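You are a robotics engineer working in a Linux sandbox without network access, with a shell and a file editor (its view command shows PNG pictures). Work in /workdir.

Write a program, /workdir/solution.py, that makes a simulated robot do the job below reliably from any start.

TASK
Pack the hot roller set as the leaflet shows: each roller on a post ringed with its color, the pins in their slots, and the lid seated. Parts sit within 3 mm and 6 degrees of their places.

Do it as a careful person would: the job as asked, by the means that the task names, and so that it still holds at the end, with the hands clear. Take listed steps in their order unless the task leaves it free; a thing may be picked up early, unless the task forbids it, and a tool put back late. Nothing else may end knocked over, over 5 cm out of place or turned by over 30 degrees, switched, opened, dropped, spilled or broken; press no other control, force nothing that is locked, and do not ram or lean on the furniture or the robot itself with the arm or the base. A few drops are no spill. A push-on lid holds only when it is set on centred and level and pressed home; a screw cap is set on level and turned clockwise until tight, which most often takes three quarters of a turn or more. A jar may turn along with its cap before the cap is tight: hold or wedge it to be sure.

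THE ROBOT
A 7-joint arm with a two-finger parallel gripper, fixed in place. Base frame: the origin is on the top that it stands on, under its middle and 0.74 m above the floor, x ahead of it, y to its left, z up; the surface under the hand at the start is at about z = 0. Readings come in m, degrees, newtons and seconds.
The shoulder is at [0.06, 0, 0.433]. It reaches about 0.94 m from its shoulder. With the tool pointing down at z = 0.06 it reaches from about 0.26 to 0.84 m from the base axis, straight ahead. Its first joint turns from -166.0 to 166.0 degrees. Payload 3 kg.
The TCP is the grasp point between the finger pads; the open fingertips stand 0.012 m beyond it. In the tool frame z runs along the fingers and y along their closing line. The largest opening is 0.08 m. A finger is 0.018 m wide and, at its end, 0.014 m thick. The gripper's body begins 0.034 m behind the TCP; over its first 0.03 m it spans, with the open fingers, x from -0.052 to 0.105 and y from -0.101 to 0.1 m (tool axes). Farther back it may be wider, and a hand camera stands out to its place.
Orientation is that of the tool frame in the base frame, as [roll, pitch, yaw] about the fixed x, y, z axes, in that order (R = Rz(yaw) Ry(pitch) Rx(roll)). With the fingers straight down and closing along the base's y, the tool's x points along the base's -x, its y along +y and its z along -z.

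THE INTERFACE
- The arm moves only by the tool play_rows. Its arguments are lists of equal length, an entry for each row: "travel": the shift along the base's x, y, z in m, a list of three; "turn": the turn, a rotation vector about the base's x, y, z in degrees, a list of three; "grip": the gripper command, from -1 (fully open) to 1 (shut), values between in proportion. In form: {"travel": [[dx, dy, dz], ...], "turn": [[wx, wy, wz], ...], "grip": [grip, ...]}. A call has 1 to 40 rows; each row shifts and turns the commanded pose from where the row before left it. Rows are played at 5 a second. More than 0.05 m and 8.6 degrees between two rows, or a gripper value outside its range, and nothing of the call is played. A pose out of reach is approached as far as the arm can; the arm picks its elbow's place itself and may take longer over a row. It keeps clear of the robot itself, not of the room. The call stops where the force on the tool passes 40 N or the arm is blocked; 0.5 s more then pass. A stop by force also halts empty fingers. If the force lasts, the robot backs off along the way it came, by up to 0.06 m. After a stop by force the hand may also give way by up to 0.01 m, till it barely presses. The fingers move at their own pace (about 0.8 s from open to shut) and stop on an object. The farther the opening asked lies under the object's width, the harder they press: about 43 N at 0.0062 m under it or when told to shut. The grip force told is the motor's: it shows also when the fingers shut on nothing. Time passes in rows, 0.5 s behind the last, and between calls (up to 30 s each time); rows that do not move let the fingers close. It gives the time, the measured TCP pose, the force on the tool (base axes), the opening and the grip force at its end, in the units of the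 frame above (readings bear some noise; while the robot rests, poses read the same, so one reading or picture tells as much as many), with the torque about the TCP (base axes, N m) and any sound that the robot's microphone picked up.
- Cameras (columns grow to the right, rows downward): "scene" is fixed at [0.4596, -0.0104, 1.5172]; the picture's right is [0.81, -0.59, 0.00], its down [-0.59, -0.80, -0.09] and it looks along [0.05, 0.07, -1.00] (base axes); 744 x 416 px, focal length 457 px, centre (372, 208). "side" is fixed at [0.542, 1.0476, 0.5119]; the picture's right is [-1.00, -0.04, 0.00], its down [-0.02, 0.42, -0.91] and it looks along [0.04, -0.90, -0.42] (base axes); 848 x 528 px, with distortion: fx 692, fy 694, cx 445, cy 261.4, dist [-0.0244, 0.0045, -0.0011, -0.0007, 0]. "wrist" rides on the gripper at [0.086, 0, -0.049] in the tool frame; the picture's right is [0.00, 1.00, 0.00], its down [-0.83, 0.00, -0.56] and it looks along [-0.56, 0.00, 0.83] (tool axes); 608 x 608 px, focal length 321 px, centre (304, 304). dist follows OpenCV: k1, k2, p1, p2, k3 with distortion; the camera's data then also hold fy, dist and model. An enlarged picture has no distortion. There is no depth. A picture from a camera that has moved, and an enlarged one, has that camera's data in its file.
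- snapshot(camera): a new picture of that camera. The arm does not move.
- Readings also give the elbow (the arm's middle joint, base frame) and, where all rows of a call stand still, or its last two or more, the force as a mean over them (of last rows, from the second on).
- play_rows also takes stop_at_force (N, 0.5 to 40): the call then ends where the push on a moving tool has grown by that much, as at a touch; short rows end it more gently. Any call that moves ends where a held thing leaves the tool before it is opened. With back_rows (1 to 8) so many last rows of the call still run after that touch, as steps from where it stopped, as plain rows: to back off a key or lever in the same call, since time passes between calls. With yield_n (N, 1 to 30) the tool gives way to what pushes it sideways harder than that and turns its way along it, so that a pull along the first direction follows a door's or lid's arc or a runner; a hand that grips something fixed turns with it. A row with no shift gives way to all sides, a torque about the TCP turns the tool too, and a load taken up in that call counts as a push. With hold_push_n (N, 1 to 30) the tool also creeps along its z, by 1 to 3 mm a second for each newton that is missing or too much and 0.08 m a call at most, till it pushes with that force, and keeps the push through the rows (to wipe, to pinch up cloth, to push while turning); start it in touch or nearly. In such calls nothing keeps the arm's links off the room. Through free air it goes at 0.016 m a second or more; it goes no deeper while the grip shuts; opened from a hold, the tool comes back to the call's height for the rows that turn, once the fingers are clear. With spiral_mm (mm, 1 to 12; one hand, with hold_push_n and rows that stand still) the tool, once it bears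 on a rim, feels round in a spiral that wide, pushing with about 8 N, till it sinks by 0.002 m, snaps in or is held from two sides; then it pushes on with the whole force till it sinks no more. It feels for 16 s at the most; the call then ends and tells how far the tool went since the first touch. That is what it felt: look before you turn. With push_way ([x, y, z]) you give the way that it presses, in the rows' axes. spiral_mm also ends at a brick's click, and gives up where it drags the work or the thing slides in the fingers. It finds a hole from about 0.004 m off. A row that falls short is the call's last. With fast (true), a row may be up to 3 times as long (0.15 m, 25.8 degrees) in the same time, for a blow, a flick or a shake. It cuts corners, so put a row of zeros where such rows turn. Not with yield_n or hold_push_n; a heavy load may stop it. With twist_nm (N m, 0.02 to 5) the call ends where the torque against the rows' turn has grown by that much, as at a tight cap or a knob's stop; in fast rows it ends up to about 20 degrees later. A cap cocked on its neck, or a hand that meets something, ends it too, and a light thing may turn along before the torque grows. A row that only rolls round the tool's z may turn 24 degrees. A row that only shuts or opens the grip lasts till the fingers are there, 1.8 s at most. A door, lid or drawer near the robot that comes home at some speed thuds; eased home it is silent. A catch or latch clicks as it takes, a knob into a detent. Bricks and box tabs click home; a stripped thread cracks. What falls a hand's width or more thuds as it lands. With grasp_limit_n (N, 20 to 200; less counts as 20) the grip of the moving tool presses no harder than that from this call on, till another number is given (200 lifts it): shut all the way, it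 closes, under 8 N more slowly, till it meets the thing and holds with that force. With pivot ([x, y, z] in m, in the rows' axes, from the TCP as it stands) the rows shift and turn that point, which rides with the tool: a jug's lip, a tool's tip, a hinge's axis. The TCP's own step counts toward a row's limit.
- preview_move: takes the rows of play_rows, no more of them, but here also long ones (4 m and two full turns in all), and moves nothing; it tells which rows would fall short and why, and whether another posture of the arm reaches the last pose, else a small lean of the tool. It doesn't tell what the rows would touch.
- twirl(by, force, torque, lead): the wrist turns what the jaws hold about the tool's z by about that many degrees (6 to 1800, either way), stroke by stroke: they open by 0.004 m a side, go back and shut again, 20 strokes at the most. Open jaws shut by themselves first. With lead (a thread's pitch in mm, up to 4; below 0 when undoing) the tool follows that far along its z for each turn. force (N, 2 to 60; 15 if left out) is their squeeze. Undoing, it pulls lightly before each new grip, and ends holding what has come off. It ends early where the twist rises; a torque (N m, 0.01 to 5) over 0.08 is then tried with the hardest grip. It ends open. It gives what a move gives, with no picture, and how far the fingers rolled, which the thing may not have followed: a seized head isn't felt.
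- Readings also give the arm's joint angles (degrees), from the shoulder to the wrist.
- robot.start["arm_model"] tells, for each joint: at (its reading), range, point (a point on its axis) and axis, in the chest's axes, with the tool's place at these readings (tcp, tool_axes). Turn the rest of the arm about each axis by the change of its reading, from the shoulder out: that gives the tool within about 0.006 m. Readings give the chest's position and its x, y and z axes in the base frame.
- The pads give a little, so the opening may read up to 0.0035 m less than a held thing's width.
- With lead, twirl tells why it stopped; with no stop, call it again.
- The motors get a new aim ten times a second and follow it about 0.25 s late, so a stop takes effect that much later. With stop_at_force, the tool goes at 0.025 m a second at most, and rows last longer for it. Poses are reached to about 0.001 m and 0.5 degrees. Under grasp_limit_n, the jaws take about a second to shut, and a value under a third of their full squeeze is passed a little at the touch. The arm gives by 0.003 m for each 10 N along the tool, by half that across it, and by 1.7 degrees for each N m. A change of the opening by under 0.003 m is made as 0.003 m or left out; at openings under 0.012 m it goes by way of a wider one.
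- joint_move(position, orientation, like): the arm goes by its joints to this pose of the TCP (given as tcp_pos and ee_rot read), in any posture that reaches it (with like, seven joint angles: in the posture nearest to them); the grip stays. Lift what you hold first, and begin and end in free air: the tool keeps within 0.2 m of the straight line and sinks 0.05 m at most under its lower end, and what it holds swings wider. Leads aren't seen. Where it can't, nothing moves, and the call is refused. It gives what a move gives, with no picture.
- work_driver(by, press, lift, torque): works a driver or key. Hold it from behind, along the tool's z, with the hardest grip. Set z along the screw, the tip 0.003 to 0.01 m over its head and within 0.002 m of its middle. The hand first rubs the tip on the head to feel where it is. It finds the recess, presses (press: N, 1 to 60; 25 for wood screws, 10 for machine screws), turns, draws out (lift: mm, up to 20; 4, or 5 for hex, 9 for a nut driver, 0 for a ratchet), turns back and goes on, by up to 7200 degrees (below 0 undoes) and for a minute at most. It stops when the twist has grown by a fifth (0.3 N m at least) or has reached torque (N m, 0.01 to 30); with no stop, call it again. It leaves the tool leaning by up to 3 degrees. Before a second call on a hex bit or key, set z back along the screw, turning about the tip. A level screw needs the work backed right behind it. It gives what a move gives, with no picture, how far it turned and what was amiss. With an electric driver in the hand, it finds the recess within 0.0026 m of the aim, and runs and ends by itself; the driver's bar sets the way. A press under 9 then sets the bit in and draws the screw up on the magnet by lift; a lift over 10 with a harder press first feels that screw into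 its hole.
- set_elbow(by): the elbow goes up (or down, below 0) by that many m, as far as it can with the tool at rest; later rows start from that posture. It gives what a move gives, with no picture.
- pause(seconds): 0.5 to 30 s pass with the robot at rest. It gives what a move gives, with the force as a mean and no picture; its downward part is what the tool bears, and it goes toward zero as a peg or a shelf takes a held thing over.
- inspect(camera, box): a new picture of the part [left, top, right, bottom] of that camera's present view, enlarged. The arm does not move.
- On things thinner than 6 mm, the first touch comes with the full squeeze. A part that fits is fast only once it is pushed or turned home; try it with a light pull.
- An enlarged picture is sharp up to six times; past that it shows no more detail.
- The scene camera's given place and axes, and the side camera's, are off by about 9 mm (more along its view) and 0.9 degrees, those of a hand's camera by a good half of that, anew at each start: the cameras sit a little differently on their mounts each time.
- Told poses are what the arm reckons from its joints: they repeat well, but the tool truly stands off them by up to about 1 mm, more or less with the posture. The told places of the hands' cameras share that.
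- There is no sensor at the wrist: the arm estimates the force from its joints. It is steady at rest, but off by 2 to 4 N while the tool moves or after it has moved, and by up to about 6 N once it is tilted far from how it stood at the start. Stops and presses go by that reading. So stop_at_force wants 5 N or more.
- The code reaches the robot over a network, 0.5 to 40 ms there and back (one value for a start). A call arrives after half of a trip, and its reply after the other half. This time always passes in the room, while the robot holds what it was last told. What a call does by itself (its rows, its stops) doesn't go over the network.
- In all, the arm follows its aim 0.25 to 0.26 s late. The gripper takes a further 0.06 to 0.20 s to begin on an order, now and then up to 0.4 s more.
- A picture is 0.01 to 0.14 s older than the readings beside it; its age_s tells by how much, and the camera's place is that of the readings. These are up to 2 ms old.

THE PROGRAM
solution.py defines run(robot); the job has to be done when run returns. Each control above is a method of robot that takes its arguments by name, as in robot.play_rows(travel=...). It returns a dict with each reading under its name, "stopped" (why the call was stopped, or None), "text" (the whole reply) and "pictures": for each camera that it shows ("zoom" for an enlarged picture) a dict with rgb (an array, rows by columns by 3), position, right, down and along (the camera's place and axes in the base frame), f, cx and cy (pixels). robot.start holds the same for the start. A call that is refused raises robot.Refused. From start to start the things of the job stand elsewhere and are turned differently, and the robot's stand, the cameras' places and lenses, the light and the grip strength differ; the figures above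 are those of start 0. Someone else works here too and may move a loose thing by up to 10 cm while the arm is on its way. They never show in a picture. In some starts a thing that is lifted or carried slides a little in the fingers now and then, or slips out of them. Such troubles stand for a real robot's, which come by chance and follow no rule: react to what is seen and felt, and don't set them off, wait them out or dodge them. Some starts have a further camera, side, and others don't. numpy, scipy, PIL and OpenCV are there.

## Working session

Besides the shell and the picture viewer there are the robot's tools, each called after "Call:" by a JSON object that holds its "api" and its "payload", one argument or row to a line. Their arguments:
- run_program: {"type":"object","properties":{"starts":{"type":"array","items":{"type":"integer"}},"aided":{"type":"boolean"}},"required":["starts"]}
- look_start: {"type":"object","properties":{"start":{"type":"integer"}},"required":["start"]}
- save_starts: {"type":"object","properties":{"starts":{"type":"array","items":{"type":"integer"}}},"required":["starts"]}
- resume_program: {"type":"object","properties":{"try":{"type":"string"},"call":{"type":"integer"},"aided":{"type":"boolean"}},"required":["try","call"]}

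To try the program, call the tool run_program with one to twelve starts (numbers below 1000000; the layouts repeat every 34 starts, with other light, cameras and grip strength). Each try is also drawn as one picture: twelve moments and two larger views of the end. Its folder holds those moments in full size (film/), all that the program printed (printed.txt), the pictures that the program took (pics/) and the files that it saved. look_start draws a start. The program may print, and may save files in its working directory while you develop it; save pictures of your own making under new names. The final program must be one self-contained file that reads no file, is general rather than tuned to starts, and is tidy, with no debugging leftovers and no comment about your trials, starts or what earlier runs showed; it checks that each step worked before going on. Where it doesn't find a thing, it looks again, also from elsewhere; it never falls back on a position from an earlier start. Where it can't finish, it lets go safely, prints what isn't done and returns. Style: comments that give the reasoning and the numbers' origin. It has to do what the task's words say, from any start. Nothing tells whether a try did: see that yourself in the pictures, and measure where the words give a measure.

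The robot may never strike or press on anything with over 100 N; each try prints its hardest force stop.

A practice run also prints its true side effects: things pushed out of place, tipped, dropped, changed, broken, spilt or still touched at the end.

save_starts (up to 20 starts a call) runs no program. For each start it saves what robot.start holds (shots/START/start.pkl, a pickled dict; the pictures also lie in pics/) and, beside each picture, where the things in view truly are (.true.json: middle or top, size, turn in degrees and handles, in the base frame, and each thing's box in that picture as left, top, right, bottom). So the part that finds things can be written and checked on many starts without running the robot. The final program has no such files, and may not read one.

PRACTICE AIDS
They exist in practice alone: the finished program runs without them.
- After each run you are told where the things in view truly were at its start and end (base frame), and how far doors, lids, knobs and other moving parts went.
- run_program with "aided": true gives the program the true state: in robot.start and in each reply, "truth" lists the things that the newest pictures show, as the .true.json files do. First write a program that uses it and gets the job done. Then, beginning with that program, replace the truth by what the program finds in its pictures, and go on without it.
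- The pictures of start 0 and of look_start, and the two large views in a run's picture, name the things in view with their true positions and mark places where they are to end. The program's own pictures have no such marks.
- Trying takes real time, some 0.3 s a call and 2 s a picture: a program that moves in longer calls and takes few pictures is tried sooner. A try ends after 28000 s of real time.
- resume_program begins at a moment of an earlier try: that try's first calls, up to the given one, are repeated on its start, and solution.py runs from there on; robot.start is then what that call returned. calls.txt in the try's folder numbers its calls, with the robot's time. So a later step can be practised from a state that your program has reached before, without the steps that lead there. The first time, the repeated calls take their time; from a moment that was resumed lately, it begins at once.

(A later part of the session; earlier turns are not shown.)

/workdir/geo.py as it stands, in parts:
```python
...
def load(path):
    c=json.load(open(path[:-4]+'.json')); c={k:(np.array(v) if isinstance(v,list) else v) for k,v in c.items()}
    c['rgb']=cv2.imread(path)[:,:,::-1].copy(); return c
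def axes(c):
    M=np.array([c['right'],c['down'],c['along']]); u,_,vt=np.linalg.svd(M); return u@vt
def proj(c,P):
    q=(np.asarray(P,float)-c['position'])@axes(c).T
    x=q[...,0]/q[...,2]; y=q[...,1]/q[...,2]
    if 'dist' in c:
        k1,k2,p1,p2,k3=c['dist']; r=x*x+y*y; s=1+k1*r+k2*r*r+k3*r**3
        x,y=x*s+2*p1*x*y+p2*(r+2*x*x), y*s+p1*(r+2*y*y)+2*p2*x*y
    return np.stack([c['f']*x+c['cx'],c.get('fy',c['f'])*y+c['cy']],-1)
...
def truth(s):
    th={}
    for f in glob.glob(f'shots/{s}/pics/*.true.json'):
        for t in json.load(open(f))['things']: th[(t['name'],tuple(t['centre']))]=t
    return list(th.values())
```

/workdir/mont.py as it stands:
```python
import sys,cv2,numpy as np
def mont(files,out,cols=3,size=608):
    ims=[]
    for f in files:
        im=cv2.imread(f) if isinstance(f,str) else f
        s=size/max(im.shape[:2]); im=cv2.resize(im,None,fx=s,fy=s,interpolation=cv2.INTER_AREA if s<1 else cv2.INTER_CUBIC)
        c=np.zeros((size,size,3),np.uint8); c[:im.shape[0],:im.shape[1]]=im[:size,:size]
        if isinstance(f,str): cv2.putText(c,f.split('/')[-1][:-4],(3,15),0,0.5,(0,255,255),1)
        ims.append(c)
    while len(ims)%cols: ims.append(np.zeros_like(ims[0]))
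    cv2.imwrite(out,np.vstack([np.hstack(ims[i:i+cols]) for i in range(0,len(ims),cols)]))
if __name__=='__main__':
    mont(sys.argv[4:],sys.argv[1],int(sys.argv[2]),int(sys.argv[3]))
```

View /workdir/pics/m.png

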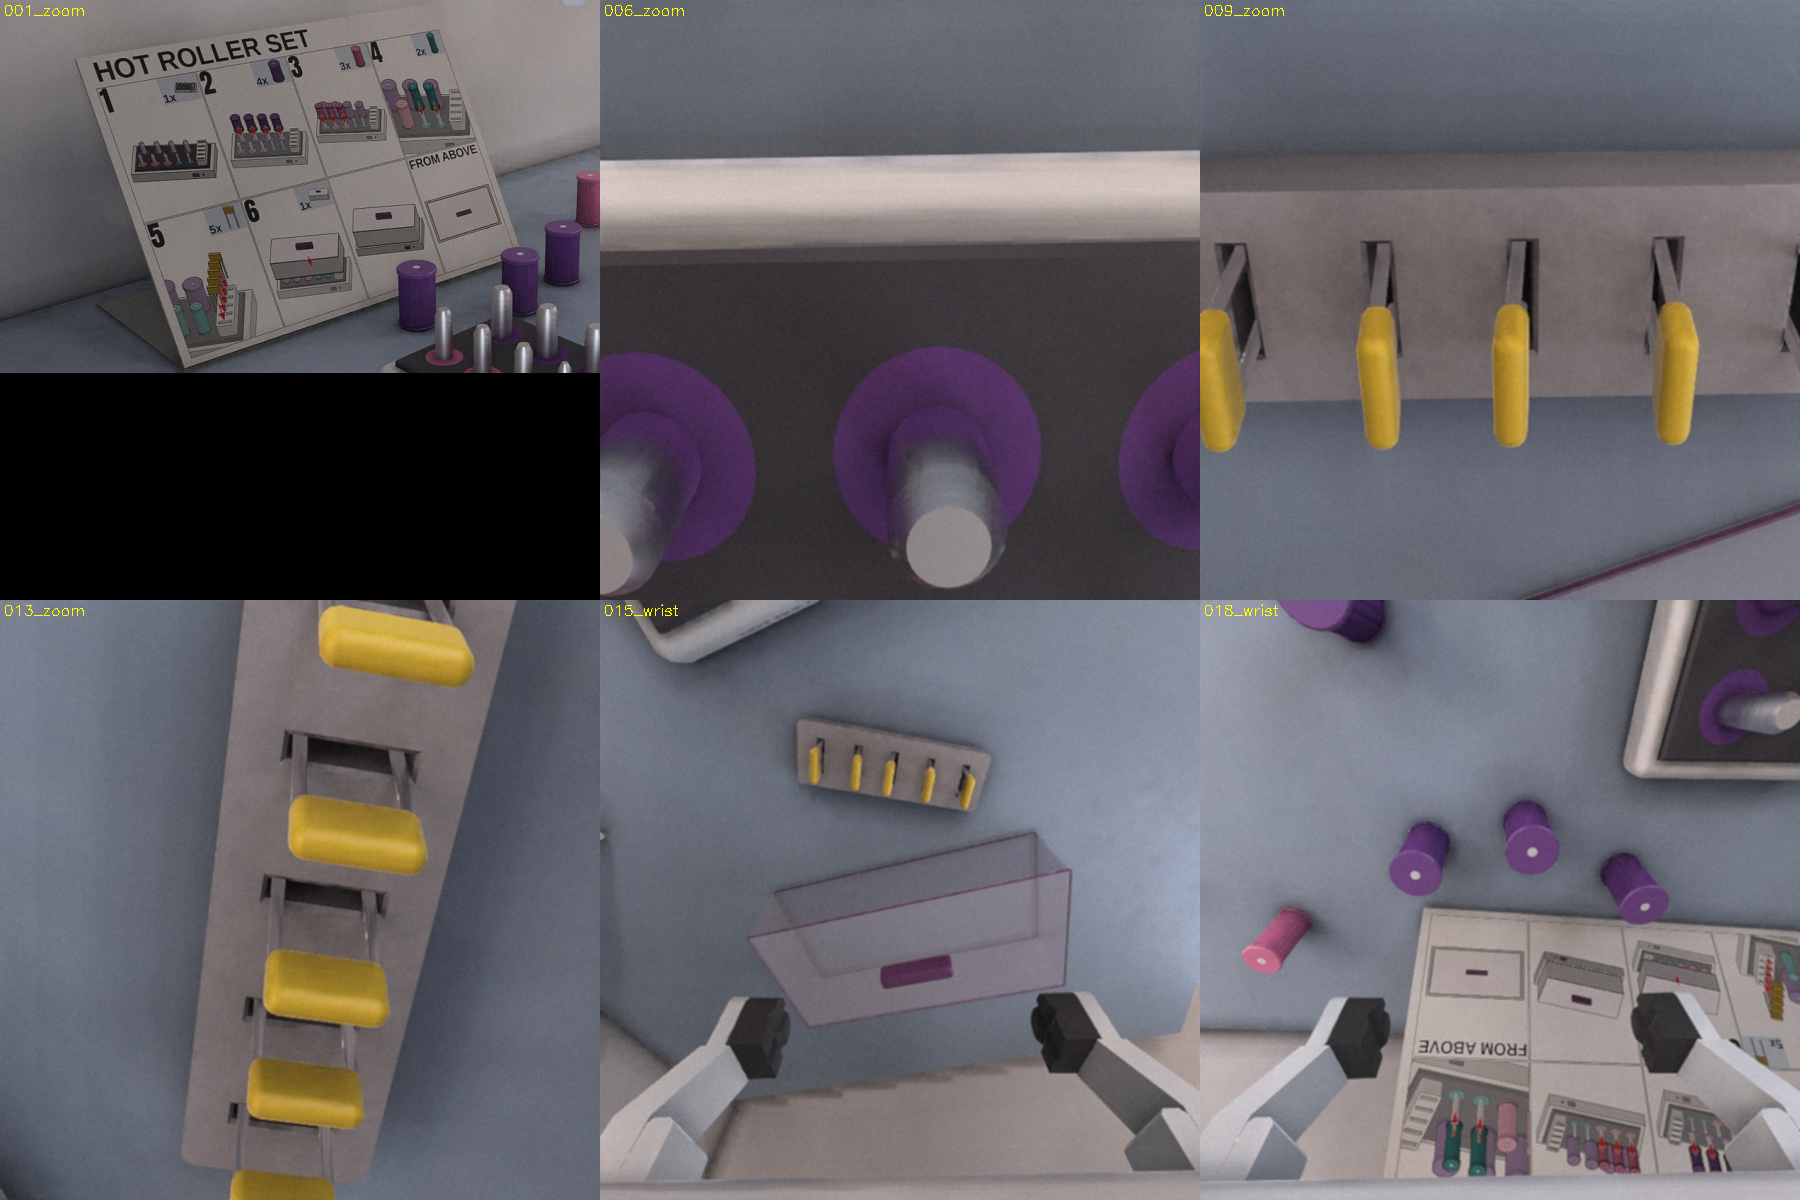

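View /workdir/pics/m2.png

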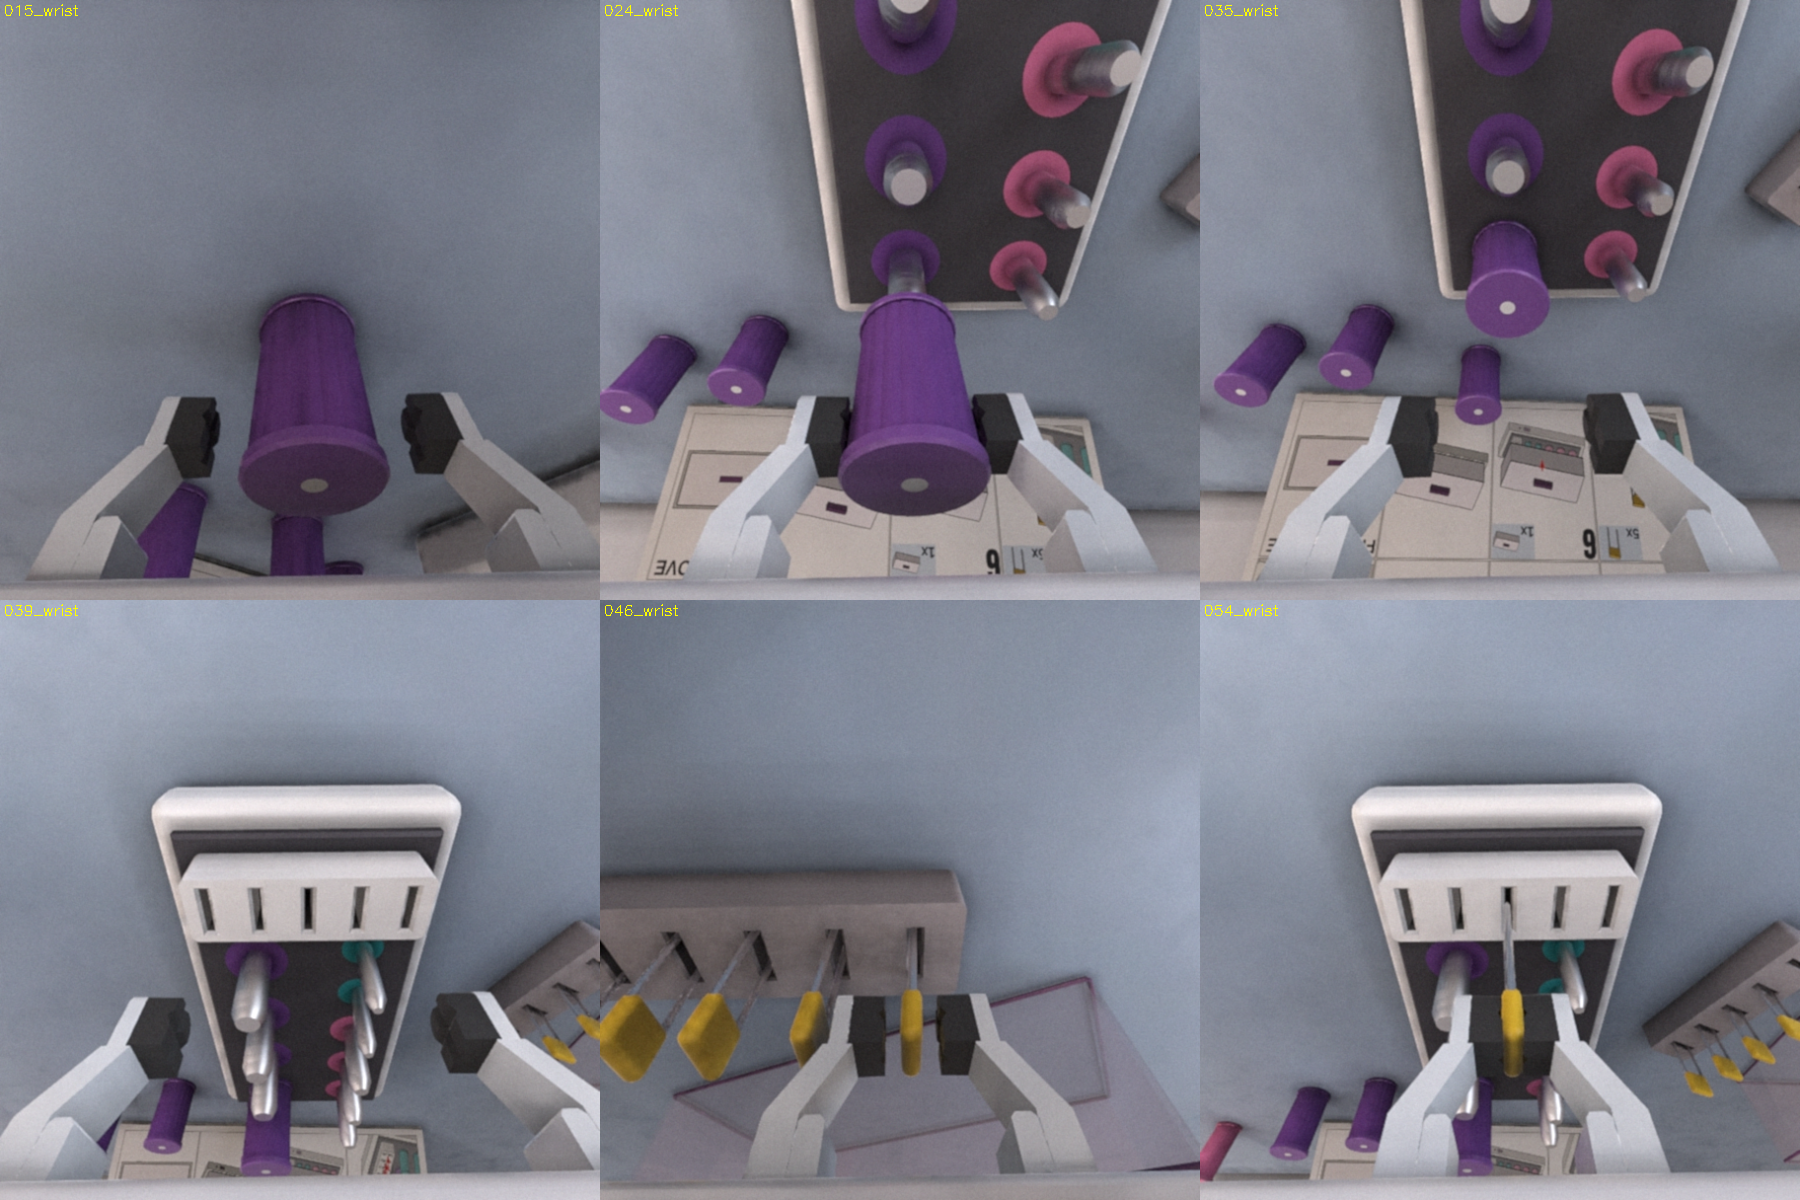

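```bash
cd /workdir && python3 mont.py pics/m.png 5 400 $(for s in 3 11 14 27; do ls runs/006_start$s/pics/*_wrist.png | tail -5; done) && cat > t1.py <<'E'
from geo import *
import glob
for s in (1,2,3,6,9,11,14,19,24,26,27,33):
    cs=[load(f) for f in sorted(glob.glob(f'runs/006_start{s}/pics/*_wrist.png'))[1:]]
    tab=np.median(np.vstack([c['rgb'][60:330:4,::4].reshape(-1,3) for c in cs[1:4]]),0)
    fin=np.median(np.vstack([np.vstack([c['rgb'][500:530,40:80].reshape(-1,3),c['rgb'][500:530,530:570].reshape(-1,3)]) for c in cs]),0)
    L=lambda c:np.log([c[0]/c[1],c[2]/c[1]])
    out={}
    for t in truth(s):
        n=t['name'].replace('roller','').strip()
        if n=='heater': continue
        P=np.array(t['centre'],float); P[2]={'lid':.097,'pin':.059}.get(n,.035)
        for c in cs:
            q=(P-c['position'])@axes(c).T
            u,v=proj(c,P)
            if q[2]>0 and 20<u<588 and 20<v<380:
                p=c['rgb'][int(v)-6:int(v)+7,int(u)-6:int(u)+7].reshape(-1,3)+1.
                sat=np.ptp(np.log(p/tab),axis=1); out.setdefault(n,[]).append(np.median(p[sat>=np.percentile(sat,85 if n in('pin','lid') else 40)],0))
    def hs(c,ref):
        l=np.log(c/ref); x=l[0]-(l[1]+l[2])/2; y=(l[1]-l[2])*.866
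        return '%4.0f %.2f %5.2f'%(np.degrees(np.arctan2(y,x))%360,np.hypot(x,y),np.log(c.mean()/tab.mean()))
    print(s,tab,fin,np.round(L(tab)-L(fin),2),'|'.join(n[:3]+hs(np.median(v,0),tab/[.88,1,1.12]) for n,v in sorted(out.items())))
E
python3 t1.py
```

```text
1 [138. 152. 167.] [180. 186. 187.] [-0.06  0.09] jum 277 0.52 -0.28|lar 326 0.41 -0.05|pin  56 1.03  0.08|sma 182 1.16 -0.31
2 [153. 152. 158.] [204. 194. 186.] [-0.04  0.08] jum 275 0.63 -0.43|lar 320 0.45 -0.02|pin  55 0.99 -0.20|sma 182 1.17 -0.49
3 [122. 133. 139.] [180. 188. 184.] [-0.04  0.07] jum 275 0.55 -0.30|lar 323 0.41  0.07|pin  54 1.08 -0.02|sma 181 1.07 -0.37
6 [131. 134. 140.] [178. 175. 170.] [-0.04  0.07] jum 275 0.55 -0.28|lar 325 0.40  0.11|pin  54 0.93 -0.17|sma 182 1.14 -0.50
9 [134. 138. 146.] [180. 180. 179.] [-0.03  0.06] jum 271 0.63 -0.25|lar 319 0.47 -0.09|lid 291 0.51 -0.53|pin  56 1.19 -0.06|sma 182 1.24 -0.68
11 [102. 104. 106.] [152. 153. 146.] [-0.01  0.07] jum 271 0.62  0.21|lar 320 0.45  0.35|lid 292 0.49 -0.47|pin  54 1.10 -0.04|sma 182 1.20 -0.10
14 [113. 123. 131.] [184. 191. 190.] [-0.05  0.07] jum 274 0.66 -0.45|lar 325 0.43 -0.01|pin  54 1.07  0.00|sma 182 1.12 -0.24
19 [115. 124. 133.] [193. 198. 198.] [-0.05  0.07] jum 274 0.50 -0.21|lar 325 0.44  0.11|pin  54 1.08 -0.05|sma 182 1.16 -0.44
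24 [115. 124. 139.] [196. 201. 210.] [-0.05  0.07] jum 273 0.64  0.06|lar 321 0.48  0.26|lid 294 0.49 -0.53|pin  54 1.10  0.03|sma 182 1.18  0.21
26 [82. 83. 88.] [142. 139. 137.] [-0.03  0.07] jum 274 0.74 -0.66|lar 319 0.52 -0.06|lid 294 0.50 -0.54|pin  53 0.83  0.11|sma 183 1.14  0.27
27 [123. 124. 119.] [181. 171. 153.] [-0.06  0.07] jum 275 0.67 -0.48|lar 321 0.51 -0.11|sma 182 1.21 -0.61
33 [101. 106. 114.] [124. 124. 122.] [-0.05  0.09] jum 276 0.56 -0.33|lar 323 0.46 -0.15|sma 181 1.11 -0.50
```

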